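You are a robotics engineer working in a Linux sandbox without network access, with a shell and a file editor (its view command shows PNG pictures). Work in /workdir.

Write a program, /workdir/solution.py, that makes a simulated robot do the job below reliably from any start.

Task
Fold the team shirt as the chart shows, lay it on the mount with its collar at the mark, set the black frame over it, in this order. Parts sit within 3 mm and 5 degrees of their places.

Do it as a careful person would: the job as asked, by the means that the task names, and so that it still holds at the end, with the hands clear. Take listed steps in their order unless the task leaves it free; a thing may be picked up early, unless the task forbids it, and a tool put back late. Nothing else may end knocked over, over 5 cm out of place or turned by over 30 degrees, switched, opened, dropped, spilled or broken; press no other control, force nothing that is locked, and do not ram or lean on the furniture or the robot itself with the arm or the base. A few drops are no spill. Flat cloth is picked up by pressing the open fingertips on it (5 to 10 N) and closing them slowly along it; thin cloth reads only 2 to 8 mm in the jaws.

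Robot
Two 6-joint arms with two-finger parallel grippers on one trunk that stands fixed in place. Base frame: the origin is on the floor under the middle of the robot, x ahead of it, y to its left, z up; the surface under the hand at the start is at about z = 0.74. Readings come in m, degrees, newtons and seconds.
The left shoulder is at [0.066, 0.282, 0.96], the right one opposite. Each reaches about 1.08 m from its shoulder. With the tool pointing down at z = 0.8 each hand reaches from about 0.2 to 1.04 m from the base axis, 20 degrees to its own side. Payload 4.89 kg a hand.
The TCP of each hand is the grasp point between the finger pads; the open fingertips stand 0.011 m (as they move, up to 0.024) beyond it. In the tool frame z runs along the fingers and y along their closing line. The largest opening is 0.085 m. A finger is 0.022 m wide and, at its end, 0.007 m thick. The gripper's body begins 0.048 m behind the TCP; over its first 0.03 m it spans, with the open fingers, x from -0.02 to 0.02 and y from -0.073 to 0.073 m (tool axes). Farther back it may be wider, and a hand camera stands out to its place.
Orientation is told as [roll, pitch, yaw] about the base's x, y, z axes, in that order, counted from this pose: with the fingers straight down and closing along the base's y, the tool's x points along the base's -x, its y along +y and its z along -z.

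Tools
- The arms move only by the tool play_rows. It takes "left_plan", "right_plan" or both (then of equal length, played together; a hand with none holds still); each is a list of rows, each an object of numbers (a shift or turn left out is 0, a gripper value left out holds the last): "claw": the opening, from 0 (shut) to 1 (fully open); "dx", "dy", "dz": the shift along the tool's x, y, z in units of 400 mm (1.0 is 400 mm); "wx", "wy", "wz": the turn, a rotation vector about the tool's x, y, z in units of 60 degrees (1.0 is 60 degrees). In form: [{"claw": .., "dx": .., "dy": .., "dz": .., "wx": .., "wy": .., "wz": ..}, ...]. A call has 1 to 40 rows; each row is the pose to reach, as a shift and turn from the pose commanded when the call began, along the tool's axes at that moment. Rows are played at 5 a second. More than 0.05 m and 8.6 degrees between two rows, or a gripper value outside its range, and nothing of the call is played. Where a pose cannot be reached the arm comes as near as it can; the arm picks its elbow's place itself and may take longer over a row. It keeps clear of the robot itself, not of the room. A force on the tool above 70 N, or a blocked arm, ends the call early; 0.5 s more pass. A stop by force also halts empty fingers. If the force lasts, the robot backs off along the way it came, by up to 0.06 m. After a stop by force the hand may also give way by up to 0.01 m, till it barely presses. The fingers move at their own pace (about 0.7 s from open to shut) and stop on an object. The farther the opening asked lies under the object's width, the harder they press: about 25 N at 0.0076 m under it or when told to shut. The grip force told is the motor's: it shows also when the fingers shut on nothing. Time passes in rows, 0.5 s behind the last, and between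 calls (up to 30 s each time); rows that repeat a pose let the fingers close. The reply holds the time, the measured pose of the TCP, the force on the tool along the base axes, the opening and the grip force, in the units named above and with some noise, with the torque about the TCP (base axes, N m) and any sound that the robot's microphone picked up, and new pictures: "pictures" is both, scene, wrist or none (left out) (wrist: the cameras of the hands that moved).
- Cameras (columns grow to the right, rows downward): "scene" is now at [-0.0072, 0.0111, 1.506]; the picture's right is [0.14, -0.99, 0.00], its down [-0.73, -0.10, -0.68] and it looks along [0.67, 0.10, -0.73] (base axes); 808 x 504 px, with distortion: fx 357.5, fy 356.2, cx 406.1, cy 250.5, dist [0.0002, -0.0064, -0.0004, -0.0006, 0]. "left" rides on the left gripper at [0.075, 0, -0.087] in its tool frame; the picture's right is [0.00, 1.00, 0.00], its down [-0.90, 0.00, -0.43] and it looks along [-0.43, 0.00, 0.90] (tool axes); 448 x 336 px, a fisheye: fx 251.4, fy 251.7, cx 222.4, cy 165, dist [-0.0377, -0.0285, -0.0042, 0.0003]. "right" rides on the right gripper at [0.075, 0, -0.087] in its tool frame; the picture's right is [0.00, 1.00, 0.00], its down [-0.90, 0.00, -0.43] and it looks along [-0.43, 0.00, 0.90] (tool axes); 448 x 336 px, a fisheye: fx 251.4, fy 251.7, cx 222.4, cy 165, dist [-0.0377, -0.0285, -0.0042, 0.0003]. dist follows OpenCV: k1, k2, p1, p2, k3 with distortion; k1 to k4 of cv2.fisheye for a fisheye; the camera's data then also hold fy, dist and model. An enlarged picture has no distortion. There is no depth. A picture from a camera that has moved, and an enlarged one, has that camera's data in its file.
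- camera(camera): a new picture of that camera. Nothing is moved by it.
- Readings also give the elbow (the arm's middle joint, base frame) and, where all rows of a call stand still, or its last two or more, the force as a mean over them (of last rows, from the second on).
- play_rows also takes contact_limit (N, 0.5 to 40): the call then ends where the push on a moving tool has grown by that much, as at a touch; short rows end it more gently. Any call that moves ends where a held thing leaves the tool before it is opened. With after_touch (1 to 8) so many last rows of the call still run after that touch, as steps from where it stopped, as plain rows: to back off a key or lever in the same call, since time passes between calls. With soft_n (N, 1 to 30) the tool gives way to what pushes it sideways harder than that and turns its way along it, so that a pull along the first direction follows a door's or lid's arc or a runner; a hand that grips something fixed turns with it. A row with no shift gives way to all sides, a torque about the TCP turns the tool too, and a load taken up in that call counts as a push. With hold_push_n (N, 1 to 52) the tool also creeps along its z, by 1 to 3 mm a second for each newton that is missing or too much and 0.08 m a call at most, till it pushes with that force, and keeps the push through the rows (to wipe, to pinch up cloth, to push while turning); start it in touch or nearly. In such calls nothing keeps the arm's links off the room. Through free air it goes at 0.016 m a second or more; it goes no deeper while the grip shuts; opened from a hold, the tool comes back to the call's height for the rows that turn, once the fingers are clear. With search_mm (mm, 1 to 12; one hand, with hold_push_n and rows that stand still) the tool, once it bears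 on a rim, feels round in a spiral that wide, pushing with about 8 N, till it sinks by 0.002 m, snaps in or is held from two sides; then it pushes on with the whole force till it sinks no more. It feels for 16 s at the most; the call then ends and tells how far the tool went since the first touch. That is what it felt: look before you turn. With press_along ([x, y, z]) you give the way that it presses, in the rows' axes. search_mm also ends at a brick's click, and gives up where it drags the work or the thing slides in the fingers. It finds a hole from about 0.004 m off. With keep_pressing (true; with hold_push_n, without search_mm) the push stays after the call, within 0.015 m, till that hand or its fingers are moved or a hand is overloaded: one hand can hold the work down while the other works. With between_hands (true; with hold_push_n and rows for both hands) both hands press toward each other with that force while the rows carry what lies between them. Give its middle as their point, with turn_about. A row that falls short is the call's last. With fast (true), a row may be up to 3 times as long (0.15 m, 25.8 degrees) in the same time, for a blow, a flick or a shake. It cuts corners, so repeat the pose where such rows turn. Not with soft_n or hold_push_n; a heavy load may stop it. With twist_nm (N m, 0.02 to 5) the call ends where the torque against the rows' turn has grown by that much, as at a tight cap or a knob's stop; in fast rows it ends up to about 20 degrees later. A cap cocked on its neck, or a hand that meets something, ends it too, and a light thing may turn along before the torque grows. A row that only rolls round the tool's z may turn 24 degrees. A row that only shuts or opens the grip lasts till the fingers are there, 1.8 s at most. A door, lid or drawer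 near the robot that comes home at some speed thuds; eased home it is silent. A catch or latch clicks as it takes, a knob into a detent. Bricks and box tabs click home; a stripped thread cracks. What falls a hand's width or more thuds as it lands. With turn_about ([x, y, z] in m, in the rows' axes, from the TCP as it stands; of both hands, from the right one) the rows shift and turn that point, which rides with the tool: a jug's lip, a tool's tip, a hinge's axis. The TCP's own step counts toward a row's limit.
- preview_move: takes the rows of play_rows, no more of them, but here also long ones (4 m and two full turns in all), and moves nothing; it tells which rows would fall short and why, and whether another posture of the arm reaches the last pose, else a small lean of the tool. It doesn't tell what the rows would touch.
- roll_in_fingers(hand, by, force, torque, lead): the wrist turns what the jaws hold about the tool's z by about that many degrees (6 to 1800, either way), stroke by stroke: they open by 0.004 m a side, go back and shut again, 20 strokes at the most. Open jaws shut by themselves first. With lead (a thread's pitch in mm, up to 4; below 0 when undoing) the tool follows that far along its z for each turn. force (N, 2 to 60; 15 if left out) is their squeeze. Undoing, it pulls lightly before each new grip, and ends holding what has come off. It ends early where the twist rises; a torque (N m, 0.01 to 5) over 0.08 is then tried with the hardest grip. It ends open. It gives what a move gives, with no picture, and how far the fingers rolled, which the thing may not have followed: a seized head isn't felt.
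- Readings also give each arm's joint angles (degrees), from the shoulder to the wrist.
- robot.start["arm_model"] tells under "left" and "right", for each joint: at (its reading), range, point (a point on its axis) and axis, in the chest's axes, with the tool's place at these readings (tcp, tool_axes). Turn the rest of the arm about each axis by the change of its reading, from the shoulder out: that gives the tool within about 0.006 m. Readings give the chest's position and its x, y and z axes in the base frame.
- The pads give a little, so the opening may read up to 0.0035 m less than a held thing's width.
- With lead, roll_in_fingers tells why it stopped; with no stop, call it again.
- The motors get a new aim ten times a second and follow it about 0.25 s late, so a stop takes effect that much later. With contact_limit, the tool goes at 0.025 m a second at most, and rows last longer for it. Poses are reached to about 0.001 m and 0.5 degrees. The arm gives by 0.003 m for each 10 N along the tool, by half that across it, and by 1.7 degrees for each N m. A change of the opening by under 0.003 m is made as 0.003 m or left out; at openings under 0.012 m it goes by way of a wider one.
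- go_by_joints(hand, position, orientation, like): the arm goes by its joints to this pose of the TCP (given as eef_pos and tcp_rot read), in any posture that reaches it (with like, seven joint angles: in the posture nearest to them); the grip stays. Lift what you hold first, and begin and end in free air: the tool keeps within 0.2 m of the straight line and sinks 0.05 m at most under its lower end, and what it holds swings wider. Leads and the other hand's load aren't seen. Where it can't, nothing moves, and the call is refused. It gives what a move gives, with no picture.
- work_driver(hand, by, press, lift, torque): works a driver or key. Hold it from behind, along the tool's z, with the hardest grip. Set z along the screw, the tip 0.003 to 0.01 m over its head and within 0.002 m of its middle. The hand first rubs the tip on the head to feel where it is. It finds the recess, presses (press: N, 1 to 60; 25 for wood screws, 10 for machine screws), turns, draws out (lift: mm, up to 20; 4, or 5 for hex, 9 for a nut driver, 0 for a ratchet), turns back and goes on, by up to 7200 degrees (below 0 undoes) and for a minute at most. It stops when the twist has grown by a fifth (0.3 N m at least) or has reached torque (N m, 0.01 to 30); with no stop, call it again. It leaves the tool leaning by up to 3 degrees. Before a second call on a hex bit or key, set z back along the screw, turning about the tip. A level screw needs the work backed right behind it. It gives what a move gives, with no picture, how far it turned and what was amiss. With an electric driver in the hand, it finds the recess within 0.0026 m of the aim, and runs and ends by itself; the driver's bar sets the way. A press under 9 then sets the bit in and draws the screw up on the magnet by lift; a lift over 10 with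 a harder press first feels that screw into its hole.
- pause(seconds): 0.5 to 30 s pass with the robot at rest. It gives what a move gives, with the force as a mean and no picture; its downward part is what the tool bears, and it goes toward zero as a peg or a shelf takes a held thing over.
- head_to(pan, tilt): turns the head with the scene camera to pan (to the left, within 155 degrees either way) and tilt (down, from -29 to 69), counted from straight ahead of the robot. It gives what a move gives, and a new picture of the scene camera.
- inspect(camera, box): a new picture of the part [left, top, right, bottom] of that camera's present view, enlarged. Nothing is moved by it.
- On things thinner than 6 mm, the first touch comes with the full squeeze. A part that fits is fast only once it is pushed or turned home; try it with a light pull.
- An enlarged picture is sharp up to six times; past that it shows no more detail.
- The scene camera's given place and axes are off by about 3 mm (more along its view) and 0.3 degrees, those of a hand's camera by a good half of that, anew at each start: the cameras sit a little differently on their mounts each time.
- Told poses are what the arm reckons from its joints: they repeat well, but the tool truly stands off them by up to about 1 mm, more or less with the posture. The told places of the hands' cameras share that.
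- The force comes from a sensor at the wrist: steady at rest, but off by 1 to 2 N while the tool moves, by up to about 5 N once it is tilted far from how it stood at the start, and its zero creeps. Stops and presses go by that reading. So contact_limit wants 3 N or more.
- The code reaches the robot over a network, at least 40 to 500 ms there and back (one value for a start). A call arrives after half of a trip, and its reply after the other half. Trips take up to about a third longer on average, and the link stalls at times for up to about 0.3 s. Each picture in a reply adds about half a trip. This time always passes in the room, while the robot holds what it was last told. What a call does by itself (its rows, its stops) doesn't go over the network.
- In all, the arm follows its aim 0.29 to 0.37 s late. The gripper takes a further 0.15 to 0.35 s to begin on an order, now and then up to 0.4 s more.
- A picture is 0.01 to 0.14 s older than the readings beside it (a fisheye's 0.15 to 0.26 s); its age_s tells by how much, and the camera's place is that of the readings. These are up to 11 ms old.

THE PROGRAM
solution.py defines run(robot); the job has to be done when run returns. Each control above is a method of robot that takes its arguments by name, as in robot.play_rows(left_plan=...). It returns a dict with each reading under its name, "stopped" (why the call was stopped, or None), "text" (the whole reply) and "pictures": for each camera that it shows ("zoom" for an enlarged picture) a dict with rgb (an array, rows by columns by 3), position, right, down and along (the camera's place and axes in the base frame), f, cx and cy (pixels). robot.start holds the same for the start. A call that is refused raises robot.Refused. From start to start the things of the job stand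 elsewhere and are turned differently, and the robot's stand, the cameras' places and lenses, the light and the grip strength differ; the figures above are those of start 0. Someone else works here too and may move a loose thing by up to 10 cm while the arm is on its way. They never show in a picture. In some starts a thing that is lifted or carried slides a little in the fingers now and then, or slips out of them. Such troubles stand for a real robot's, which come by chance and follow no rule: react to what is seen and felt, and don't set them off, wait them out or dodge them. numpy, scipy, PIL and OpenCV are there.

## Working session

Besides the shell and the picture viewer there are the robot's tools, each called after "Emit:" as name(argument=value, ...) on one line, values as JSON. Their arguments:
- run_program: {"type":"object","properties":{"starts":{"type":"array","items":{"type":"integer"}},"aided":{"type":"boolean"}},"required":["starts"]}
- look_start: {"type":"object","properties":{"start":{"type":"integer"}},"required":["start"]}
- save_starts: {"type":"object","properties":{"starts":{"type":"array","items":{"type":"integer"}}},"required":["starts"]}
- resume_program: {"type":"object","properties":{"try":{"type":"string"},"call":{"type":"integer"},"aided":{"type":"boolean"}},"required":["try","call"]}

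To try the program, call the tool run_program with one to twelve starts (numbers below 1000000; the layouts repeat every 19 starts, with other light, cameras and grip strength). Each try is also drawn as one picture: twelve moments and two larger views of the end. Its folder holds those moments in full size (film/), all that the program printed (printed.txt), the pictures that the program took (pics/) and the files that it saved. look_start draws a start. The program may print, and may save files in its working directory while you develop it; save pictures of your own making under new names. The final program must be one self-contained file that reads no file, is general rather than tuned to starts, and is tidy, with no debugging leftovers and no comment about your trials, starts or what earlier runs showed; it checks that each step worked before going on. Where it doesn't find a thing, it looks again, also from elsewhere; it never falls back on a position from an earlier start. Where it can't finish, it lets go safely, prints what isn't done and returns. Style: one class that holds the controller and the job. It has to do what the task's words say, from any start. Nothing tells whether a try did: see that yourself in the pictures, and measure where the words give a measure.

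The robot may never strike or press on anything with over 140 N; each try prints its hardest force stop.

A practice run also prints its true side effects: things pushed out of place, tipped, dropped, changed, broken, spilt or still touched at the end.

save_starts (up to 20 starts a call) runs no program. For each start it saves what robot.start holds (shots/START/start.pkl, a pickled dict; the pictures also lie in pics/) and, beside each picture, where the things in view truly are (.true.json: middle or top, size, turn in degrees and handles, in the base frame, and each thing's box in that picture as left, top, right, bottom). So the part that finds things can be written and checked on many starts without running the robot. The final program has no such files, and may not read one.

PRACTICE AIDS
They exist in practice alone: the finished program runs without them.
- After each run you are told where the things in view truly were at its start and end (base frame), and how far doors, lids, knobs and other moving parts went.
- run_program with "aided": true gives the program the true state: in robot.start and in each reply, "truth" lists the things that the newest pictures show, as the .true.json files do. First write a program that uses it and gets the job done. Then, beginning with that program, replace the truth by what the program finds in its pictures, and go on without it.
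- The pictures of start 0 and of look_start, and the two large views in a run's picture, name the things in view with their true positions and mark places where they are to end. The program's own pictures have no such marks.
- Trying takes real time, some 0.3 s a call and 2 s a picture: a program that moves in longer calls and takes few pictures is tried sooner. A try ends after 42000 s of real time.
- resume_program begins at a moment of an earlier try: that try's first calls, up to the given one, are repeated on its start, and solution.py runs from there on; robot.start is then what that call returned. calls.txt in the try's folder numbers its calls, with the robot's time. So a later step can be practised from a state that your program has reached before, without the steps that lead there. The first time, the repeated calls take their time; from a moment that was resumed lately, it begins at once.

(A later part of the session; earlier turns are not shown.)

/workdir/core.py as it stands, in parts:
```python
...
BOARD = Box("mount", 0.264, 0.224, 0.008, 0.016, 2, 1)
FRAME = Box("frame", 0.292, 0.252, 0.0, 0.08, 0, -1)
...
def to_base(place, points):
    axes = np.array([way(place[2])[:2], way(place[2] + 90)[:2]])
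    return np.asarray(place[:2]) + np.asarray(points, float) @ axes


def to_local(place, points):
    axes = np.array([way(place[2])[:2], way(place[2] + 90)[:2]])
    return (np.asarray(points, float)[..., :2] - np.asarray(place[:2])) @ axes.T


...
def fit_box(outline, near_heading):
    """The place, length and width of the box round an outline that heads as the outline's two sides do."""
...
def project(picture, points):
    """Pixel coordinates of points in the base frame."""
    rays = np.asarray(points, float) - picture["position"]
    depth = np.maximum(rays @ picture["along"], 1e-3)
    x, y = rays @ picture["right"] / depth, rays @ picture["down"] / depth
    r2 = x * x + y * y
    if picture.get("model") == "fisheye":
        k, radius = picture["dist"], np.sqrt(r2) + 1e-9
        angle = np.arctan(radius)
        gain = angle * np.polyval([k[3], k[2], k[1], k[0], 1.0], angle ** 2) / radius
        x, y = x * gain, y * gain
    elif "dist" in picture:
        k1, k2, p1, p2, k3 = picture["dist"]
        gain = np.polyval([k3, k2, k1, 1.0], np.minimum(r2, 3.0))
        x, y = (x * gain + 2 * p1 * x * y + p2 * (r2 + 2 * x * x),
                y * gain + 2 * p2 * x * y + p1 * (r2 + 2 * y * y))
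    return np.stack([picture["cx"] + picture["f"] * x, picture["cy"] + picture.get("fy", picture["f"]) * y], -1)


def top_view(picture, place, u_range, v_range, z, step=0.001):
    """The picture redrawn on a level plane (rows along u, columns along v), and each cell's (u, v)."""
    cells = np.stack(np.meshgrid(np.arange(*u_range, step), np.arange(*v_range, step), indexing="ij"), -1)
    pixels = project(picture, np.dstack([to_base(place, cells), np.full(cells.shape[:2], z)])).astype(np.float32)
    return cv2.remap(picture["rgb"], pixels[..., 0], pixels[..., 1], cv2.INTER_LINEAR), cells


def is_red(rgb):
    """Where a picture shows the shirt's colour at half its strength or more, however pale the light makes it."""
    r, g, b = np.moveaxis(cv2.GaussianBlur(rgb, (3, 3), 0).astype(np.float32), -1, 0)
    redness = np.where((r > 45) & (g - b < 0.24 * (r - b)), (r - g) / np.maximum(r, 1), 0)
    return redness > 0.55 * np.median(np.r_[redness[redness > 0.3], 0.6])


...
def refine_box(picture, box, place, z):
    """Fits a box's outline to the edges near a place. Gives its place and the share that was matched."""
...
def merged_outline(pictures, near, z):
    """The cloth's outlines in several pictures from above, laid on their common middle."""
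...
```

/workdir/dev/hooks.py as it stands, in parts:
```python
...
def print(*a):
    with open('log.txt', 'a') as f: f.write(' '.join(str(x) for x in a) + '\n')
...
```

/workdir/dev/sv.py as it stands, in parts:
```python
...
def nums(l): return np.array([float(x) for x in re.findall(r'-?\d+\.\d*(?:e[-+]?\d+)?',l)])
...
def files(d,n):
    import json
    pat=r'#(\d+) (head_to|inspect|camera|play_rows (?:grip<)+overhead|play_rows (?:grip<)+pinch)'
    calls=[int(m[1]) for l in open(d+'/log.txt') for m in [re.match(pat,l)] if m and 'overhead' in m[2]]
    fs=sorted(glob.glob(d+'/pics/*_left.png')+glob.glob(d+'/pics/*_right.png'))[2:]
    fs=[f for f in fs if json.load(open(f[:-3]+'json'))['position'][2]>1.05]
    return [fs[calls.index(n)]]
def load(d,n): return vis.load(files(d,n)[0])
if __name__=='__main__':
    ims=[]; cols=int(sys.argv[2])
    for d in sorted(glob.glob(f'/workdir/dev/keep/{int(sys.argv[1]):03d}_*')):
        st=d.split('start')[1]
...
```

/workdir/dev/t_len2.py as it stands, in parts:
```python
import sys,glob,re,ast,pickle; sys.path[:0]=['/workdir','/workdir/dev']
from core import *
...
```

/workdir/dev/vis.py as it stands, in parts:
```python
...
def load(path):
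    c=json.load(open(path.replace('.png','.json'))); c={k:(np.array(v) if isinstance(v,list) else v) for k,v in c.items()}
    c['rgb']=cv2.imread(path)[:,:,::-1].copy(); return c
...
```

Emit:
run_program(starts=[969,970,971,972,973,974,975,976,977,978,979,980])

```text
start 969: the program ran to its end; ended at 703 s after 234 calls; force stops 0; side effects: none; picture: runs/023_start969/film.png
truly, at the start (base frame, m): red team shirt middle [0.732, 0.012, 0.742], its own corners (two of the hem, then the upper outer ends) [[0.499, 0.178, 0.742], [0.5, -0.155, 0.742], [0.847, -0.24, 0.743], [0.845, 0.265, 0.743]], the middle of its top edge [0.934, 0.013, 0.742], 100% lying open; black box frame middle [0.742, 0.494, 0.78], turned -162.0 degrees; shirt mount middle [0.656, -0.415, 0.748], turned -93.0 degrees
truly, at the end (base frame, m): red team shirt middle [0.64, -0.41, 0.768], its own corners (two of the hem, then the upper outer ends) [[0.738, -0.405, 0.77], [0.735, -0.444, 0.767], [0.667, -0.353, 0.765], [0.656, -0.458, 0.769]], the middle of its top edge [0.749, -0.408, 0.77], 27% lying open; black box frame middle [0.655, -0.414, 0.788], turned -93.0 degrees; shirt mount middle [0.654, -0.413, 0.748], turned -93.0 degrees
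truly, parts that move: white mailer left inner wall turns from 90 (shut) to 0 (open) degrees: -0 at the start, -0 to -0 on the way, -0 at the end; white mailer left wall top turns from 90 (shut) to 0 (open) degrees: -0 at the start, -0 to -0 on the way, -0 at the end; white mailer left outer wall turns from 90 (shut) to 0 (open) degrees: 0 at the start, 0 to 0 on the way, 0 at the end; white mailer left back ear turns from 90 (shut) to 0 (open) degrees: 0 at the start, 0 to 0 on the way, 0 at the end; white mailer left front ear turns from 90 (shut) to 0 (open) degrees: 0 at the start, 0 to 0 on the way, 0 at the end; white mailer left lid wing turns from 90 (shut) to 0 (open) degrees: 0 at the start, 0 to 0 on the way, 0 at the end
The folded shirt measures 218 by 182 mm, within the chart's leeway.

start 970: the program ran to its end; ended at 626 s after 240 calls; force stops 0; side effects: none; picture: runs/023_start970/film.png
truly, at the start (base frame, m): red team shirt middle [0.781, -0.074, 0.742], its own corners (two of the hem, then the upper outer ends) [[0.557, 0.103, 0.742], [0.542, -0.23, 0.742], [0.885, -0.331, 0.743], [0.907, 0.173, 0.743]], the middle of its top edge [0.983, -0.083, 0.742], 100% lying open; black box frame middle [0.775, 0.411, 0.78], turned -169.0 degrees; shirt mount middle [0.686, -0.497, 0.748], turned -95.0 degrees
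truly, at the end (base frame, m): red team shirt middle [0.673, -0.494, 0.768], its own corners (two of the hem, then the upper outer ends) [[0.767, -0.467, 0.767], [0.766, -0.536, 0.765], [0.712, -0.426, 0.765], [0.682, -0.538, 0.769]], the middle of its top edge [0.781, -0.501, 0.76], 27% lying open; black box frame middle [0.684, -0.497, 0.788], turned -97.0 degrees; shirt mount middle [0.684, -0.497, 0.748], turned -96.0 degrees
truly, parts that move: white mailer left inner wall turns from 90 (shut) to 0 (open) degrees: -0 at the start, -0 to -0 on the way, -0 at the end; white mailer left outer wall turns from 90 (shut) to 0 (open) degrees: 0 at the start, 0 to 0 on the way, 0 at the end
The folded shirt measures 227 by 189 mm, within the chart's leeway.

start 971: the program ran to its end; ended at 668 s after 240 calls; force stops 0; side effects: none; picture: runs/023_start971/film.png
truly, at the start (base frame, m): red team shirt middle [0.766, -0.05, 0.742], its own corners (two of the hem, then the upper outer ends) [[0.526, 0.104, 0.742], [0.544, -0.229, 0.742], [0.895, -0.296, 0.743], [0.867, 0.208, 0.743]], the middle of its top edge [0.969, -0.039, 0.742], 100% lying open; black box frame middle [0.699, 0.374, 0.78], turned 94.0 degrees; shirt mount middle [0.713, -0.481, 0.748], turned -90.0 degrees; shirt chart middle [1.04, -0.422, 0.873], turned -90.0 degrees
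truly, at the end (base frame, m): red team shirt middle [0.698, -0.477, 0.768], its own corners (two of the hem, then the upper outer ends) [[0.797, -0.458, 0.77], [0.797, -0.508, 0.765], [0.717, -0.428, 0.765], [0.703, -0.513, 0.771]], the middle of its top edge [0.805, -0.472, 0.759], 26% lying open; black box frame middle [0.71, -0.479, 0.788], turned 89.0 degrees; shirt mount middle [0.709, -0.478, 0.748], turned -91.0 degrees
truly, parts that move: white mailer left inner wall turns from 90 (shut) to 0 (open) degrees: -0 at the start, -0 to -0 on the way, -0 at the end; white mailer left wall top turns from 90 (shut) to 0 (open) degrees: -0 at the start, -0 to -0 on the way, -0 at the end; white mailer left outer wall turns from 90 (shut) to 0 (open) degrees: 0 at the start, 0 to 0 on the way, 0 at the end; white mailer left back ear turns from 90 (shut) to 0 (open) degrees: 0 at the start, 0 to 0 on the way, 0 at the end; white mailer left lid wing turns from 90 (shut) to 0 (open) degrees: 0 at the start, 0 to 0 on the way, 0 at the end
The folded shirt measures 221 by 182 mm, within the chart's leeway.

start 972: the program ran to its end; ended at 628 s after 239 calls; force stops 0; side effects: none; picture: runs/023_start972/film.png
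truly, at the start (base frame, m): red team shirt middle [0.712, 0.017, 0.742], its own corners (two of the hem, then the upper outer ends) [[0.481, 0.186, 0.742], [0.478, -0.147, 0.742], [0.824, -0.236, 0.743], [0.829, 0.268, 0.743]], the middle of its top edge [0.914, 0.015, 0.742], 100% lying open; black box frame middle [0.698, 0.44, 0.78], turned 83.0 degrees; shirt mount middle [0.631, -0.409, 0.748], turned -94.0 degrees; shirt chart middle [1.002, -0.382, 0.873], turned -94.0 degrees
truly, at the end (base frame, m): red team shirt middle [0.623, -0.405, 0.768], its own corners (two of the hem, then the upper outer ends) [[0.719, -0.392, 0.768], [0.712, -0.44, 0.771], [0.653, -0.347, 0.765], [0.632, -0.45, 0.769]], the middle of its top edge [0.727, -0.406, 0.769], 26% lying open; black box frame middle [0.632, -0.408, 0.788], turned 87.0 degrees; shirt mount middle [0.632, -0.407, 0.748], turned -93.0 degrees
truly, parts that move: white mailer left inner wall turns from 90 (shut) to 0 (open) degrees: -0 at the start, -0 to -0 on the way, -0 at the end; white mailer left back ear turns from 90 (shut) to 0 (open) degrees: 0 at the start, 0 to 0 on the way, 0 at the end; white mailer left lid wing turns from 90 (shut) to 0 (open) degrees: 0 at the start, 0 to 0 on the way, 0 at the end
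The folded shirt measures 218 by 180 mm, within the chart's leeway.

start 973: the program ran to its end; ended at 619 s after 243 calls; force stops 0; side effects: none; picture: runs/023_start973/film.png
truly, at the start (base frame, m): red team shirt middle [0.753, 0.114, 0.742], its own corners (two of the hem, then the upper outer ends) [[0.497, 0.239, 0.742], [0.553, -0.089, 0.742], [0.909, -0.116, 0.743], [0.824, 0.382, 0.743]], the middle of its top edge [0.953, 0.148, 0.742], 100% lying open; black box frame middle [0.629, 0.537, 0.78], turned -80.0 degrees; shirt mount middle [0.749, -0.32, 0.748], turned -83.0 degrees
truly, at the end (base frame, m): red team shirt middle [0.739, -0.321, 0.768], its own corners (two of the hem, then the upper outer ends) [[0.824, -0.305, 0.769], [0.842, -0.35, 0.766], [0.759, -0.27, 0.767], [0.762, -0.355, 0.773]], the middle of its top edge [0.847, -0.301, 0.762], 26% lying open; black box frame middle [0.75, -0.321, 0.788], turned -83.0 degrees
truly, parts that move: white mailer left inner wall turns from 90 (shut) to 0 (open) degrees: -0 at the start, -0 to -0 on the way, -0 at the end; white mailer left wall top turns from 90 (shut) to 0 (open) degrees: -0 at the start, -0 to -0 on the way, -0 at the end; white mailer left outer wall turns from 90 (shut) to 0 (open) degrees: 0 at the start, 0 to 0 on the way, 0 at the end; white mailer left back ear turns from 90 (shut) to 0 (open) degrees: 0 at the start, 0 to 0 on the way, 0 at the end; white mailer left front ear turns from 90 (shut) to 0 (open) degrees: 0 at the start, 0 to 0 on the way, 0 at the end; white mailer left lid wing turns from 90 (shut) to 0 (open) degrees: 0 at the start, 0 to 0 on the way, 0 at the end
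The folded shirt measures 218 by 181 mm, within the chart's leeway.

start 974: the program ran to its end; ended at 702 s after 242 calls; force stops 0; side effects: none; picture: runs/023_start974/film.png
truly, at the start (base frame, m): red team shirt middle [0.763, 0.083, 0.742], its own corners (two of the hem, then the upper outer ends) [[0.52, 0.232, 0.742], [0.544, -0.1, 0.742], [0.896, -0.161, 0.743], [0.86, 0.343, 0.743]], the middle of its top edge [0.966, 0.097, 0.742], 100% lying open; black box frame middle [0.736, 0.557, 0.78], turned -51.0 degrees; shirt mount middle [0.717, -0.348, 0.748], turned -89.0 degrees
truly, at the end (base frame, m): red team shirt middle [0.705, -0.347, 0.767], its own corners (two of the hem, then the upper outer ends) [[0.808, -0.32, 0.769], [0.811, -0.381, 0.765], [0.728, -0.287, 0.765], [0.717, -0.371, 0.769]], the middle of its top edge [0.799, -0.334, 0.761], 27% lying open; black box frame middle [0.715, -0.349, 0.788], turned 90.0 degrees
truly, parts that move: white mailer left inner wall turns from 90 (shut) to 0 (open) degrees: -0 at the start, -0 to -0 on the way, -0 at the end; white mailer left wall top turns from 90 (shut) to 0 (open) degrees: -0 at the start, -0 to -0 on the way, -0 at the end; white mailer left outer wall turns from 90 (shut) to 0 (open) degrees: 0 at the start, 0 to 0 on the way, 0 at the end; white mailer left back ear turns from 90 (shut) to 0 (open) degrees: 0 at the start, 0 to 0 on the way, 0 at the end; white mailer left front ear turns from 90 (shut) to 0 (open) degrees: 0 at the start, 0 to 0 on the way, 0 at the end; white mailer left lid wing turns from 90 (shut) to 0 (open) degrees: 0 at the start, 0 to 0 on the way, 0 at the end
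The folded shirt measures 214 by 182 mm, within the chart's leeway.

start 975: the program ran to its end; ended at 690 s after 247 calls; force stops 0; side effects: none; picture: runs/023_start975/film.png
truly, at the start (base frame, m): red team shirt middle [0.722, 0.048, 0.742], its own corners (two of the hem, then the upper outer ends) [[0.475, 0.191, 0.742], [0.507, -0.14, 0.742], [0.86, -0.193, 0.743], [0.812, 0.31, 0.743]], the middle of its top edge [0.924, 0.067, 0.742], 100% lying open; black box frame middle [0.717, 0.512, 0.78], turned 3.0 degrees; shirt mount middle [0.686, -0.385, 0.748], turned -88.0 degrees
truly, at the end (base frame, m): red team shirt middle [0.675, -0.38, 0.768], its own corners (two of the hem, then the upper outer ends) [[0.771, -0.334, 0.765], [0.755, -0.406, 0.764], [0.694, -0.316, 0.764], [0.701, -0.398, 0.77]], the middle of its top edge [0.791, -0.373, 0.758], 27% lying open; black box frame middle [0.689, -0.382, 0.788], turned 94.0 degrees
truly, parts that move: white mailer left inner wall turns from 90 (shut) to 0 (open) degrees: -0 at the start, -0 to -0 on the way, -0 at the end; white mailer left wall top turns from 90 (shut) to 0 (open) degrees: -0 at the start, -0 to -0 on the way, -0 at the end; white mailer left outer wall turns from 90 (shut) to 0 (open) degrees: 0 at the start, 0 to 0 on the way, 0 at the end; white mailer left back ear turns from 90 (shut) to 0 (open) degrees: 0 at the start, 0 to 0 on the way, 0 at the end; white mailer left lid wing turns from 90 (shut) to 0 (open) degrees: 0 at the start, 0 to 0 on the way, 0 at the end
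The folded shirt measures 224 by 185 mm, within the chart's leeway.

start 976: the program ran to its end; ended at 718 s after 240 calls; force stops 0; side effects: none; picture: runs/023_start976/film.png
truly, at the start (base frame, m): red team shirt middle [0.725, 0.11, 0.742], its own corners (two of the hem, then the upper outer ends) [[0.469, 0.235, 0.742], [0.525, -0.093, 0.742], [0.881, -0.119, 0.743], [0.796, 0.378, 0.743]], the middle of its top edge [0.925, 0.144, 0.742], 100% lying open; black box frame middle [0.605, 0.569, 0.78], turned -118.0 degrees; shirt mount middle [0.722, -0.323, 0.748], turned -83.0 degrees
truly, at the end (base frame, m): red team shirt middle [0.714, -0.321, 0.769], its own corners (two of the hem, then the upper outer ends) [[0.823, -0.278, 0.777], [0.809, -0.32, 0.763], [0.716, -0.252, 0.771], [0.722, -0.34, 0.768]], the middle of its top edge [0.807, -0.301, 0.771], 26% lying open; black box frame middle [0.724, -0.321, 0.788], turned -82.0 degrees
truly, parts that move: white mailer left inner wall turns from 90 (shut) to 0 (open) degrees: -0 at the start, -0 to -0 on the way, -0 at the end; white mailer left wall top turns from 90 (shut) to 0 (open) degrees: -0 at the start, -0 to -0 on the way, -0 at the end; white mailer left outer wall turns from 90 (shut) to 0 (open) degrees: 0 at the start, 0 to 0 on the way, 0 at the end; white mailer left back ear turns from 90 (shut) to 0 (open) degrees: 0 at the start, 0 to 0 on the way, 0 at the end; white mailer left front ear turns from 90 (shut) to 0 (open) degrees: 0 at the start, 0 to 0 on the way, 0 at the end; white mailer left lid wing turns from 90 (shut) to 0 (open) degrees: 0 at the start, 0 to 0 on the way, 0 at the end
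The folded shirt measures 210 by 179 mm, within the chart's leeway.

start 977: the program ran to its end; ended at 662 s after 244 calls; force stops 0; side effects: none; picture: runs/023_start977/film.png
truly, at the start (base frame, m): red team shirt middle [0.752, 0.13, 0.742], its own corners (two of the hem, then the upper outer ends) [[0.498, 0.26, 0.742], [0.548, -0.069, 0.742], [0.903, -0.103, 0.743], [0.828, 0.396, 0.743]], the middle of its top edge [0.953, 0.16, 0.742], 100% lying open; black box frame middle [0.721, 0.566, 0.78], turned 95.0 degrees; shirt mount middle [0.74, -0.304, 0.748], turned -84.0 degrees
truly, at the end (base frame, m): red team shirt middle [0.728, -0.303, 0.768], its own corners (two of the hem, then the upper outer ends) [[0.829, -0.268, 0.769], [0.841, -0.327, 0.767], [0.741, -0.236, 0.766], [0.738, -0.327, 0.77]], the middle of its top edge [0.832, -0.294, 0.763], 26% lying open; black box frame middle [0.74, -0.303, 0.788], turned 95.0 degrees
truly, parts that move: white mailer left inner wall turns from 90 (shut) to 0 (open) degrees: -0 at the start, -0 to -0 on the way, -0 at the end; white mailer left wall top turns from 90 (shut) to 0 (open) degrees: -0 at the start, -0 to -0 on the way, -0 at the end; white mailer left outer wall turns from 90 (shut) to 0 (open) degrees: 0 at the start, 0 to 0 on the way, 0 at the end; white mailer left back ear turns from 90 (shut) to 0 (open) degrees: 0 at the start, 0 to 0 on the way, 0 at the end; white mailer left front ear turns from 90 (shut) to 0 (open) degrees: 0 at the start, 0 to 0 on the way, 0 at the end; white mailer left lid wing turns from 90 (shut) to 0 (open) degrees: 0 at the start, 0 to 0 on the way, 0 at the end
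The folded shirt measures 215 by 185 mm, within the chart's leeway.

start 978: the program ran to its end; ended at 612 s after 242 calls; force stops 0; side effects: none; picture: runs/023_start978/film.png
truly, at the start (base frame, m): red team shirt middle [0.755, 0.017, 0.742], its own corners (two of the hem, then the upper outer ends) [[0.525, 0.185, 0.742], [0.522, -0.148, 0.742], [0.868, -0.236, 0.743], [0.872, 0.268, 0.743]], the middle of its top edge [0.958, 0.015, 0.742], 100% lying open; black box frame middle [0.72, 0.491, 0.78], turned 34.0 degrees; shirt mount middle [0.675, -0.409, 0.748], turned -93.0 degrees; shirt chart middle [1.034, -0.359, 0.873], turned -91.0 degrees
truly, at the end (base frame, m): red team shirt middle [0.665, -0.409, 0.768], its own corners (two of the hem, then the upper outer ends) [[0.77, -0.391, 0.772], [0.768, -0.44, 0.767], [0.69, -0.346, 0.766], [0.677, -0.442, 0.771]], the middle of its top edge [0.769, -0.412, 0.77], 25% lying open; black box frame middle [0.673, -0.411, 0.788], turned 86.0 degrees; shirt mount middle [0.672, -0.41, 0.748], turned -94.0 degrees
truly, parts that move: white mailer left inner wall turns from 90 (shut) to 0 (open) degrees: -0 at the start, -0 to -0 on the way, -0 at the end; white mailer left wall top turns from 90 (shut) to 0 (open) degrees: -0 at the start, -0 to -0 on the way, -0 at the end; white mailer left outer wall turns from 90 (shut) to 0 (open) degrees: 0 at the start, 0 to 0 on the way, 0 at the end; white mailer left back ear turns from 90 (shut) to 0 (open) degrees: 0 at the start, 0 to 0 on the way, 0 at the end; white mailer left lid wing turns from 90 (shut) to 0 (open) degrees: 0 at the start, 0 to 0 on the way, 0 at the end
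The folded shirt measures 211 by 180 mm, within the chart's leeway.

start 979: the program ran to its end; ended at 619 s after 243 calls; force stops 0; side effects: none; picture: runs/023_start979/film.png
truly, at the start (base frame, m): red team shirt middle [0.701, 0.08, 0.742], its own corners (two of the hem, then the upper outer ends) [[0.45, 0.216, 0.742], [0.491, -0.114, 0.742], [0.845, -0.157, 0.743], [0.783, 0.344, 0.743]], the middle of its top edge [0.902, 0.104, 0.742], 100% lying open; black box frame middle [0.649, 0.493, 0.78], turned -89.0 degrees; shirt mount middle [0.726, -0.349, 0.748], turned -83.0 degrees
truly, at the end (base frame, m): red team shirt middle [0.713, -0.347, 0.768], its own corners (two of the hem, then the upper outer ends) [[0.808, -0.317, 0.767], [0.816, -0.37, 0.763], [0.73, -0.274, 0.767], [0.729, -0.362, 0.771]], the middle of its top edge [0.819, -0.337, 0.758], 26% lying open; black box frame middle [0.726, -0.348, 0.788], turned -84.0 degrees
truly, parts that move: white mailer left inner wall turns from 90 (shut) to 0 (open) degrees: -0 at the start, -0 to -0 on the way, -0 at the end; white mailer left wall top turns from 90 (shut) to 0 (open) degrees: -0 at the start, -0 to -0 on the way, -0 at the end; white mailer left outer wall turns from 90 (shut) to 0 (open) degrees: 0 at the start, 0 to 0 on the way, 0 at the end; white mailer left back ear turns from 90 (shut) to 0 (open) degrees: 0 at the start, 0 to 0 on the way, 0 at the end; white mailer left front ear turns from 90 (shut) to 0 (open) degrees: 0 at the start, 0 to 0 on the way, 0 at the end; white mailer left lid wing turns from 90 (shut) to 0 (open) degrees: 0 at the start, 0 to 0 on the way, 0 at the end
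The folded shirt measures 222 by 180 mm, within the chart's leeway.

start 980: the program ran to its end; ended at 854 s after 302 calls; force stops 0; side effects: none; picture: runs/023_start980/film.png
truly, at the start (base frame, m): red team shirt middle [0.834, -0.197, 0.742], its own corners (two of the hem, then the upper outer ends) [[0.61, -0.02, 0.742], [0.595, -0.353, 0.742], [0.937, -0.455, 0.743], [0.96, 0.05, 0.743]], the middle of its top edge [1.037, -0.207, 0.742], 100% lying open; black box frame middle [0.825, 0.264, 0.78], turned 164.0 degrees; shirt mount middle [0.737, -0.62, 0.748], turned -96.0 degrees
truly, at the end (base frame, m): red team shirt middle [0.72, -0.615, 0.767], its own corners (two of the hem, then the upper outer ends) [[0.818, -0.602, 0.765], [0.818, -0.652, 0.766], [0.754, -0.549, 0.766], [0.729, -0.647, 0.769]], the middle of its top edge [0.82, -0.637, 0.765], 26% lying open; black box frame middle [0.733, -0.618, 0.788], turned -97.0 degrees
truly, parts that move: white mailer left inner wall turns from 90 (shut) to 0 (open) degrees: -0 at the start, -0 to -0 on the way, -0 at the end; white mailer left wall top turns from 90 (shut) to 0 (open) degrees: -0 at the start, -0 to -0 on the way, -0 at the end; white mailer left outer wall turns from 90 (shut) to 0 (open) degrees: 0 at the start, 0 to 0 on the way, 0 at the end; white mailer left back ear turns from 90 (shut) to 0 (open) degrees: 0 at the start, 0 to 0 on the way, 0 at the end; white mailer left front ear turns from 90 (shut) to 0 (open) degrees: 0 at the start, 0 to 0 on the way, 0 at the end; white mailer left lid wing turns from 90 (shut) to 0 (open) degrees: 0 at the start, 0 to 0 on the way, 0 at the end
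Setback: the hands have no hold.
The folded shirt measures 214 by 182 mm, within the chart's leeway.
```

```bash
cd /workdir; ls runs/023_start980 runs/023_start980/pics | head -30; head -30 runs/023_start980/calls.txt | cut -c1-250; df -h /workdir | tail -1
for d in runs/023_*; do k=dev/keep/$(basename $d); mkdir -p $k; cp -r $d/pics $d/calls.txt $d/printed.txt $k/; done; ls dev/keep/023_start980/pics | wc -l
```

```text
runs/023_start980:
calls.txt
film
film.png
pics
printed.txt
solution.py

runs/023_start980/pics:
000_left.json
000_left.png
000_right.json
000_right.png
000_scene.json
000_scene.png
002_scene.json
002_scene.png
003_zoom.json
003_zoom.png
005_scene.json
005_scene.png
007_scene.json
007_scene.png
009_scene.json
009_scene.png
013_left.json
013_left.png
016_left.json
016_left.png
028_scene.json
1 2.2 s play_rows
2 3.6 s head_to
3 4.2 s inspect
4 5.9 s play_rows
5 7.2 s head_to
6 8.9 s play_rows
7 10.3 s head_to
8 12.5 s play_rows
9 13.8 s head_to
10 16.6 s play_rows
11 20.6 s play_rows
12 21.8 s play_rows
13 28.5 s play_rows
14 29.6 s play_rows
15 31.4 s play_rows
16 36.9 s play_rows
17 39.7 s play_rows
18 41.6 s play_rows
19 43.5 s play_rows
20 46.6 s play_rows
21 48.0 s play_rows
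22 51.1 s play_rows
23 52.5 s head_to
24 53.0 s inspect
25 54.8 s play_rows
26 56.1 s head_to
27 57.8 s play_rows
28 59.2 s head_to
29 61.3 s play_rows
30 62.6 s head_to
/dev/vda        252G   12G   70G  14% /
194
```

```bash
cd /workdir && cat > dev/fin.py <<'E'
# fin.py RUN cols kinds [starts]: plain runs. kinds: strip, packet0, packet, laid0, laid, framed
import sys,glob,json; sys.path[:0]=['/workdir','/workdir/dev']
from core import *
import vis
from multiprocessing import Pool
def pairs(d):
    fs=sorted(glob.glob(d+'/pics/*_left.png')+glob.glob(d+'/pics/*_right.png'))[2:]
    fs=[f for f in fs if json.load(open(f[:-3]+'json'))['position'][2]>1.05]
    out={}
    for a,b in zip(fs[::2],fs[1::2]):
        P=[vis.load(a),vis.load(b)]; mid=np.mean([p['position'] for p in P],0)
        try: o=merged_outline(P,mid,.768)
        except RuntimeError: continue
        f,size=fit_box(o,0)
        if np.linalg.norm(f[:2]-mid[:2])>.09: continue
        if mid[2]>1.16: kind='framed'; f=np.mean([refine_box(p,FRAME,f,.74)[0] for p in P],0)
        elif size[0]>.3: kind='strip'
        else:
            r=[refine_box(p,BOARD,f,.74) for p in P]
            if min(x[1] for x in r)>.55 and not is_red(top_view(P[0],r[0][0],(-.1,.1),(.118,.122),.748)[0]).any() and (lambda v:(v[...,0].mean()-v[...,2].mean())/v[...,0].mean()>.25)(top_view(P[0],r[0][0],(-.1,.1),(-.122,-.117),.748)[0].astype(float)): kind='laid'; f=np.mean([x[0] for x in r],0)
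            else: kind='packet'
        out.setdefault(kind+'0',(P,f,size,a)); out[kind]=(P,f,size,a)
    return out
def tiles(d):
    S=pairs(d); ims=[]
    for kind in sys.argv[3].split(','):
        v=np.zeros((320,300,3),np.uint8); t=''
        if kind in S:
            P,f,size,a=S[kind]; sc=1.6 if 'strip' in kind else 1; t=' #'+a.split('/')[-1][:3]
            v=top_view(P[0],f,(-.16*sc,.16*sc),(-.15*sc,.15*sc),.768 if kind[0] in 'lf' else .75,.001*sc)[0][:320,:300][::-1,::-1,::-1].copy()
            a,b=int(90/sc),int((225 if sc>1 else 110)/sc); cv2.rectangle(v,(150-a,160-b),(150+a,160+b),(255,128,0),1)
        cv2.putText(v,d.split('start')[1]+' '+kind+t,(3,13),0,.5,(0,160,0),2); ims.append(v)
    return ims
if __name__=='__main__':
    ds=[d for d in sorted(glob.glob(f'/workdir/dev/keep/{int(sys.argv[1]):03d}_*'),key=lambda d:int(d.split('start')[1])) if not sys.argv[4:] or d.split('start')[1] in sys.argv[4:]]
    ims=sum(Pool(6).map(tiles,ds),[]); cols=int(sys.argv[2])
    while len(ims)%cols: ims.append(ims[0]*0)
    cv2.imwrite('/tmp/m.png',np.vstack([np.hstack(ims[i:i+cols]) for i in range(0,len(ims),cols)]))
E
OMP_NUM_THREADS=1 python3 dev/fin.py 23 6 laid,framed
```

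```text
(no output)
```

View /tmp/m.png

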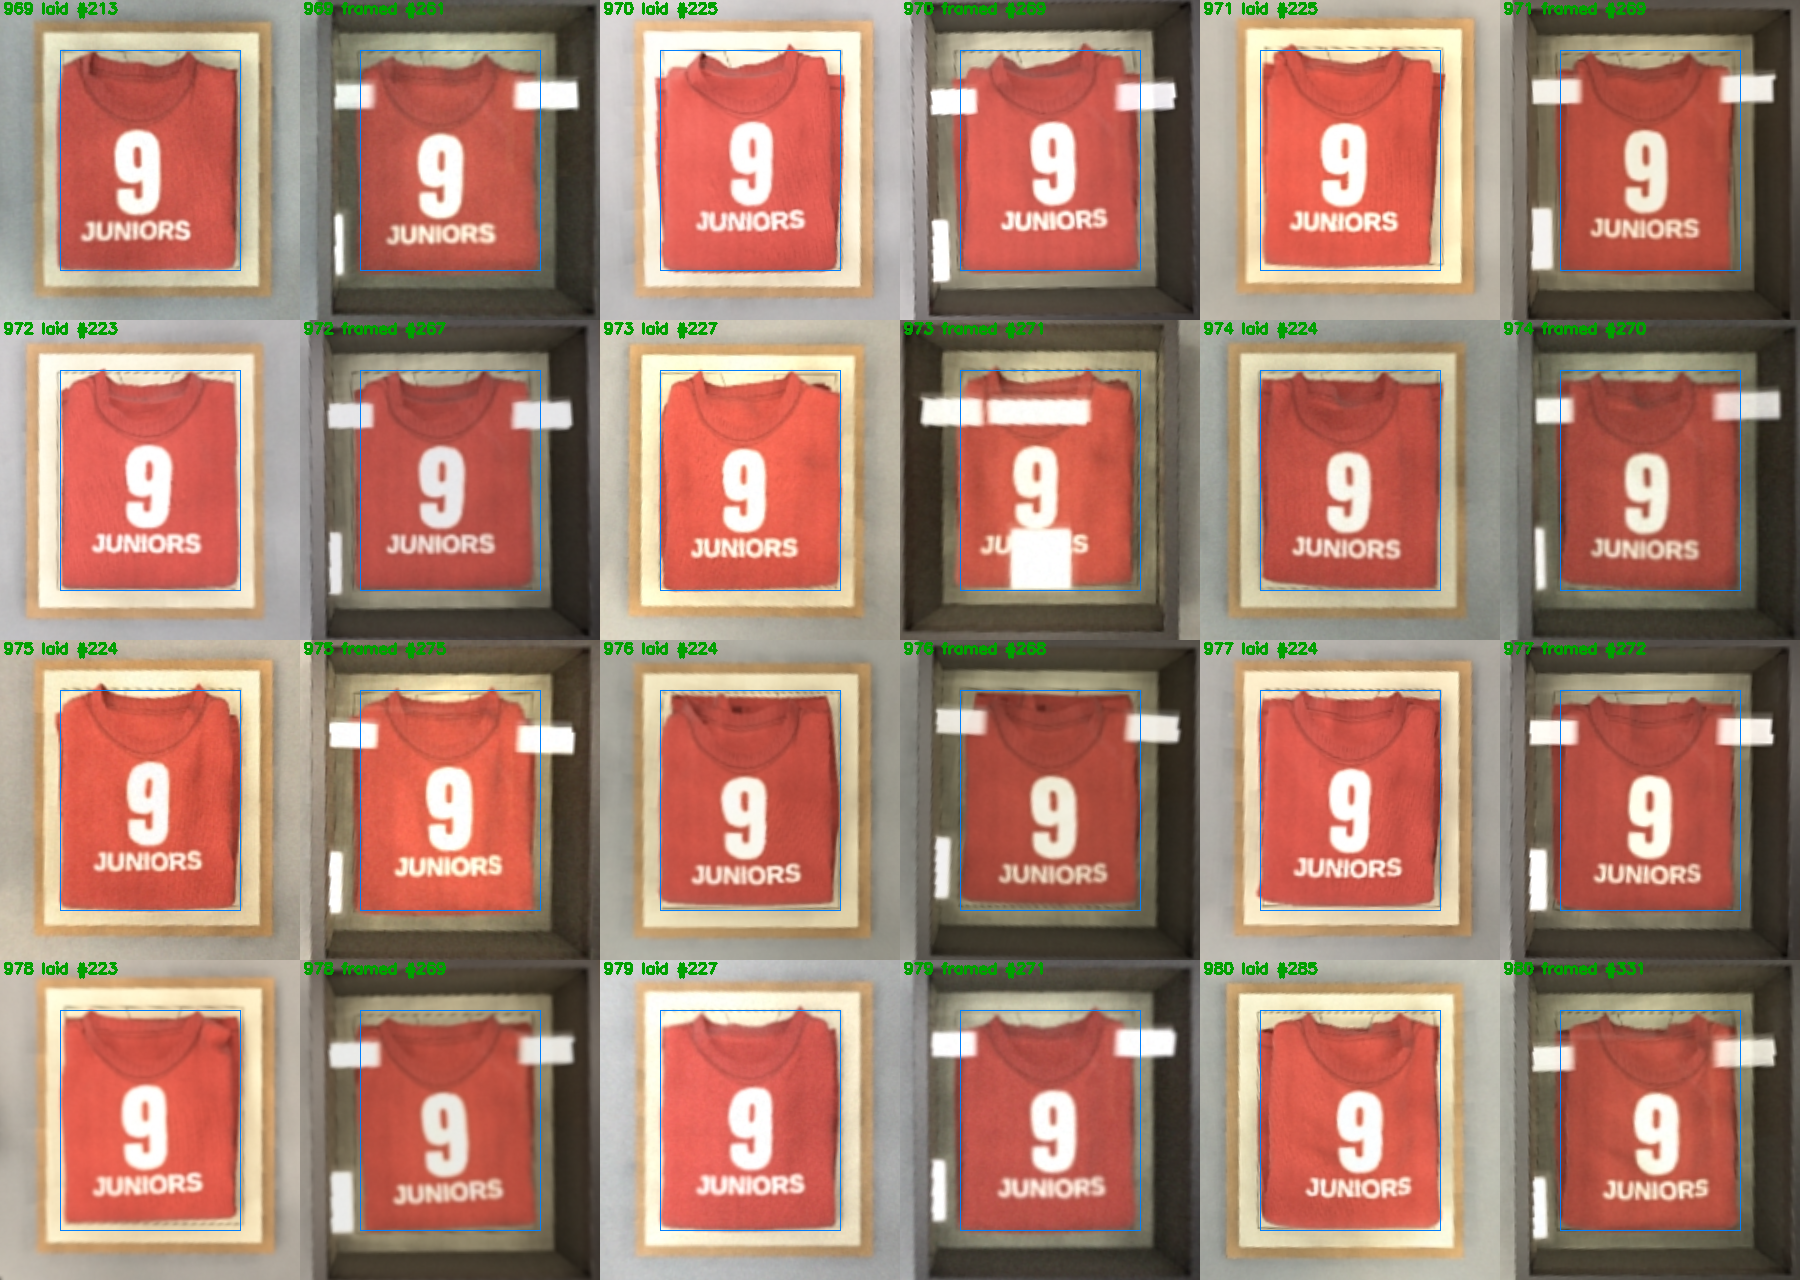

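```bash
cd /workdir && OMP_NUM_THREADS=1 python3 dev/fin.py 23 4 strip,packet0,packet,laid0 974 976 978 980; ls dev/keep/023_start980/pics/*.png | sed 's/.*\///; s/.png//' | tr '\n' ' '
```

```text
000_left 000_right 000_scene 002_scene 003_zoom 005_scene 007_scene 009_scene 013_left 016_left 028_scene 029_zoom 031_scene 033_scene 035_scene 037_scene 038_zoom 042_left 042_right 052_scene 053_zoom 055_scene 056_zoom 063_scene 064_zoom 066_scene 067_zoom 071_left 078_right 087_scene 088_zoom 090_scene 091_zoom 094_left 102_right 110_scene 111_zoom 113_scene 114_zoom 117_right 120_right 128_scene 129_zoom 132_right 135_right 138_left 138_right 148_scene 149_zoom 152_right 154_right 158_left 158_right 166_scene 167_zoom 170_right 172_right 175_scene 178_right 180_right 182_scene 183_zoom 186_right 188_right 196_scene 197_zoom 200_right 202_right 205_right 208_right 215_right 217_right 224_right 226_right 241_right 244_right 247_right 249_right 258_right 260_right 262_scene 265_left 267_left 277_scene 280_right 282_right 285_right 287_right 303_scene 306_right 308_right 314_scene 317_right 319_right 328_scene 331_right 333_right 
```

View /tmp/m.png

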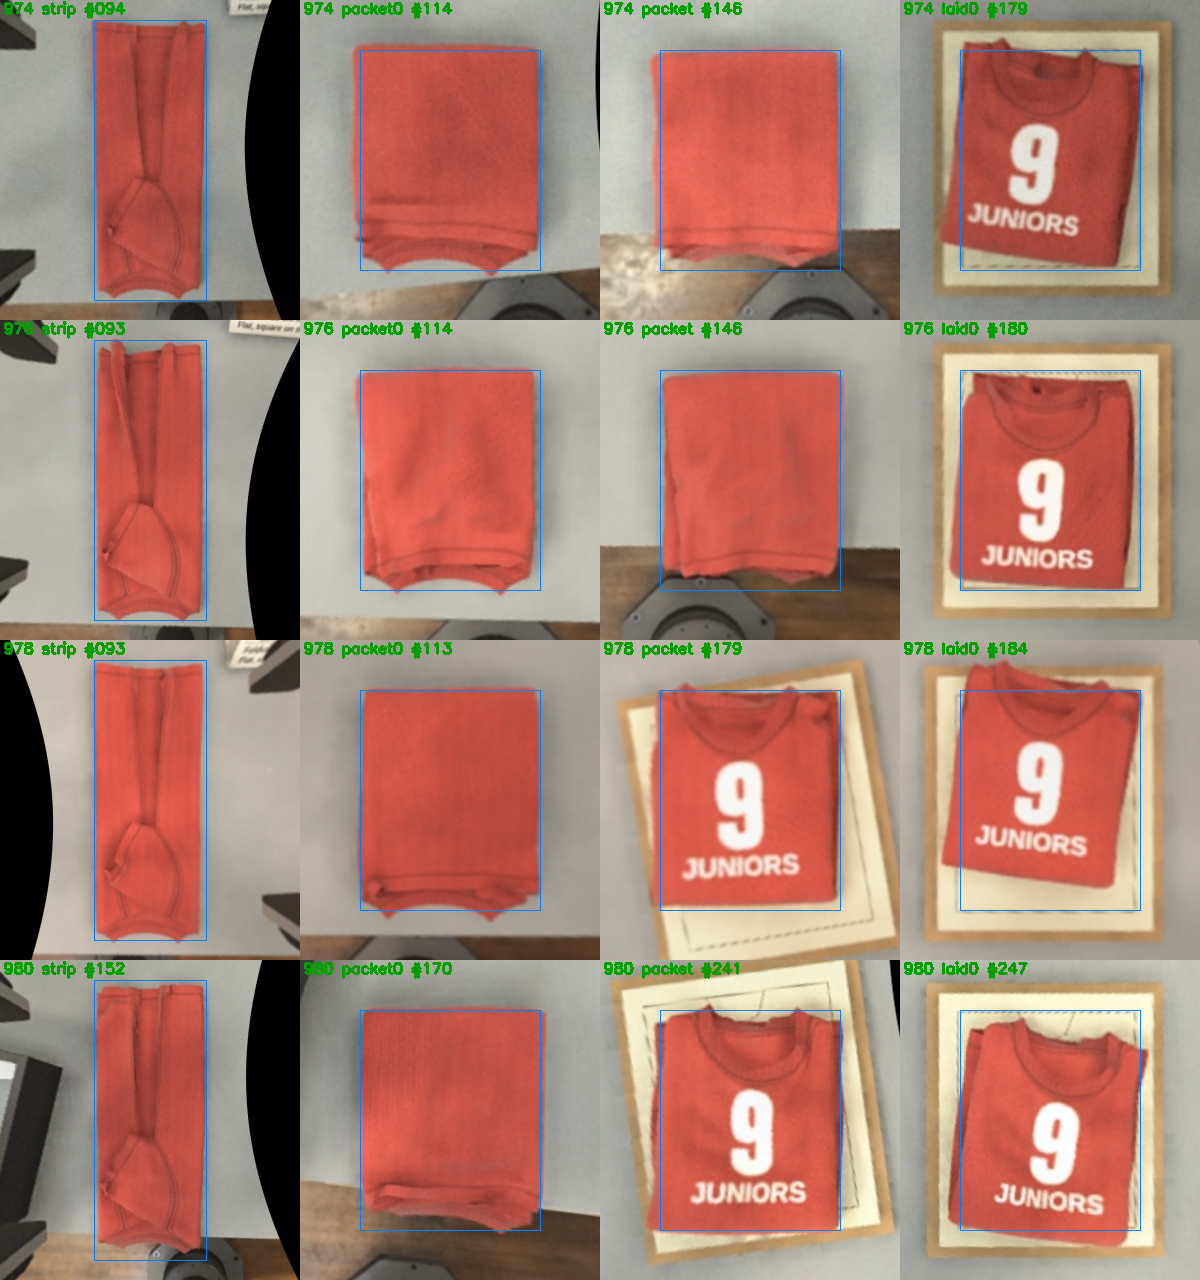

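```bash
cd /workdir && cat > dev/t_land.py <<'E'
import sys,glob,re; sys.path[:0]=['/workdir','/workdir/dev']
from core import *
from sv import nums
np.set_printoptions(precision=1,suppress=True,linewidth=200)
for d in sorted(sum([glob.glob(f'dev/keep/{int(r):03d}_*') for r in sys.argv[1:]],[])):
    st=int(d.split('start')[1]); L=open(d+'/log.txt').read().split('\n')
    i=[k for k,l in enumerate(L) if 'play_rows turn_onto_mount' in l][0]
    c=[l for l in L[:i] if 'carry<turn_onto' in l][-1]
    m0=np.mean([nums(l)[:3] for l in L[:i] if 'BOX mount fish' in l][-2:],0); m1=np.mean([nums(l)[:3] for l in L[i:] if 'BOX mount fish' in l][:2],0)
    p=nums([l for l in L if l.startswith('PACKET')][0])
    r=lambda l:[nums(x)[:2].round().tolist() for x in re.findall(r' r\[[^\]]*\]',l)]
    print(d[9:12],st,'L%d'%(st%19),'held',r(c),'out',r(L[i]),'mount moved',to_local(m0,m1)*1000,round(m1[2]-m0[2],1),'landed',p[:2]*1000,p[2],'size',p[3:5]*1000)
E
python3 dev/t_land.py 21 22
```

```text
021 819 L2 held [[-0.0, 0.0], [0.0, 0.0]] out [[4.0, -8.0], [0.0, 0.0]] mount moved [0.  0.2] -0.0 landed [4.  1.6] -0.4 size [209.4 190.2]
021 828 L11 held [[3.0, -8.0], [0.0, 0.0]] out [[11.0, -20.0], [0.0, 0.0]] mount moved [0.2 0. ] -0.0 landed [12.2  0.9] -5.0 size [207.4 190. ]
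021 830 L13 held [[-0.0, 0.0], [0.0, 0.0]] out [[0.0, 0.0], [0.0, -0.0]] mount moved [ 0.4 -0.2] 0.0 landed [-3.8 -1.1] 1.5 size [197.  190.3]
021 845 L9 held [[0.0, -0.0], [-0.0, 0.0]] out [[2.0, -4.0], [-0.0, 0.0]] mount moved [0.  0.2] -0.1 landed [3.6 5. ] -3.7 size [203.9 195.9]
021 847 L11 held [[4.0, -8.0], [1.0, 0.0]] out [[10.0, -20.0], [-0.0, 0.0]] mount moved [ 0.2 -0.2] 0.0 landed [20.7 -1.3] -1.1 size [229.1 193.3]
021 848 L12 held [[7.0, -12.0], [0.0, 0.0]] out [[10.0, -20.0], [-0.0, 0.0]] mount moved [-0.1  0. ] -0.0 landed [20.2  3.2] -3.1 size [214.1 190.1]
021 862 L7 held [[-0.0, 0.0], [0.0, 0.0]] out [[4.0, -8.0], [0.0, 0.0]] mount moved [-0.   0.1] 0.0 landed [16.7  2.4] -2.1 size [216.6 186.3]
021 870 L15 held [[6.0, -12.0], [0.0, -0.0]] out [[11.0, -20.0], [0.0, 0.0]] mount moved [0.9 0.2] -0.0 landed [35.5  5.6] -8.1 size [208.  187.1]
021 873 L18 held [[-0.0, 0.0], [0.0, 0.0]] out [[4.0, -8.0], [0.0, 0.0]] mount moved [ 0.3 -0. ] -0.1 landed [16.9  1.7] -0.6 size [215.5 184.3]
021 875 L1 held [[-0.0, -0.0], [0.0, 0.0]] out [[4.0, -8.0], [-0.0, 0.0]] mount moved [ 0.6 -0.3] 0.1 landed [23.7 -3.3] 7.5 size [206.9 183.1]
021 884 L10 held [[-0.0, 0.0], [0.0, 0.0]] out [[2.0, -4.0], [0.0, 0.0]] mount moved [-0.1  0.3] -0.0 landed [14.9  1.1] -2.0 size [220.5 187.7]
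021 891 L17 held [[-0.0, 0.0], [0.0, 0.0]] out [[2.0, -4.0], [-0.0, 0.0]] mount moved [0.3 0.2] 0.0 landed [ 8.6 -0.7] -0.5 size [215.7 187. ]
022 895 L2 held [[-0.0, 0.0], [0.0, -0.0]] out [[4.0, -8.0], [0.0, 0.0]] mount moved [0.1 0.1] -0.1 landed [-0.2  2.7] -4.3 size [218.7 186. ]
022 904 L11 held [[4.0, -8.0], [-0.0, 0.0]] out [[11.0, -19.0], [-0.0, -0.0]] mount moved [-0.5 -0.2] 0.0 landed [-13.2   1.8] -4.1 size [227.  182.6]
022 906 L13 held [[0.0, -0.0], [-0.0, -0.0]] out [[0.0, -0.0], [0.0, -0.0]] mount moved [ 0. -0.] 0.0 landed [1.5 0.2] -4.1 size [229.4 192.6]
022 921 L9 held [[0.0, 0.0], [-0.0, 0.0]] out [[4.0, -8.0], [-0.0, 0.0]] mount moved [0.2 0.1] 0.1 landed [ 1.1 -4.5] 4.4 size [209.2 182.3]
022 924 L12 held [[4.0, -8.0], [-0.0, 0.0]] out [[11.0, -20.0], [0.0, 0.0]] mount moved [ 0.1 -0.2] 0.0 landed [3.2 1.9] -2.3 size [228.  179.9]
022 925 L13 held [[0.0, 0.0], [-0.0, 0.0]] out [[0.0, 0.0], [0.0, -0.0]] mount moved [0.1 0.1] -0.0 landed [ 3.5 -0.3] 0.3 size [227.4 183.1]
022 936 L5 held [[0.0, 0.0], [0.0, -0.0]] out [[4.0, -8.0], [-0.0, 0.0]] mount moved [-0.2 -0.1] -0.1 landed [ 3.3 -0.9] -0.1 size [219.4 182.8]
022 937 L6 held [[0.0, -0.0], [0.0, 0.0]] out [[2.0, -4.0], [-0.0, 0.0]] mount moved [0.2 0. ] 0.0 landed [-3.2  3.5] -1.8 size [216.7 177.8]
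022 946 L15 held [[6.0, -12.0], [0.0, -0.0]] out [[11.0, -20.0], [-0.0, 0.0]] mount moved [0.1 0.1] -0.0 landed [-1.2  2.4] -4.3 size [215.1 180.6]
022 954 L4 held [[2.0, -4.0], [0.0, -0.0]] out [[6.0, -12.0], [0.0, 0.0]] mount moved [ 0.5 -0.3] -0.0 landed [-8.5 -0. ] 1.0 size [214.7 178.7]
022 961 L11 held [[4.0, -8.0], [-0.0, -0.0]] out [[10.0, -20.0], [0.0, 0.0]] mount moved [ 0.1 -0.1] -0.0 landed [9.9 0.7] -3.1 size [222.4 186.6]
022 966 L16 held [[0.0, 0.0], [-0.0, -0.0]] out [[2.0, -4.0], [-0.0, 0.0]] mount moved [0.2 0.1] -0.1 landed [2.1 4.9] -4.8 size [215.9 183.2]
```

```bash
cd /workdir && cat > /tmp/v.py <<'E'
import sys,glob,re,json; sys.path[:0]=['/workdir','/workdir/dev']
from core import *
from sv import nums
import vis
ims=[]
for d in sorted(glob.glob('dev/keep/022_*')):
    st=d.split('start')[1]; L=open(d+'/log.txt').read().split('\n')
    i=[k for k,l in enumerate(L) if 'play_rows turn_onto_mount' in l][0]
    m0=np.mean([nums(l)[:3] for l in L[:i] if 'BOX mount fish' in l][-2:],0)
    p=nums([l for l in L if l.startswith('PACKET')][0])
    import os
    f=[f for f in sorted(glob.glob(d+'/pics/*_left.png')) if os.path.exists(f.replace('left','right'))][-1]
    vs=[top_view(vis.load(x),m0,(-.16,.16),(-.15,.15),.764)[0][:320,:300][::-1,::-1,::-1] for x in (f,f.replace('left','right'))]
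    v=np.hstack([vs[0][:,:150],vs[1][:,150:]]).copy()
    c=to_base((p[0],p[1],p[2]),np.array([(1,1),(1,-1),(-1,-1),(-1,1)])*p[3:5]/2)
    cv2.polylines(v,[np.c_[150-c[:,1]*1000,160-c[:,0]*1000].astype(np.int32)],True,(255,128,0),1)
    cv2.putText(v,st+' %.0f'%(p[3]*1000),(3,13),0,.5,(0,160,0),2); ims.append(v)
cv2.imwrite('/tmp/m.png',np.vstack([np.hstack(ims[i:i+6]) for i in (0,6)]))
E
python3 /tmp/v.py
```

```text
(no output)
```

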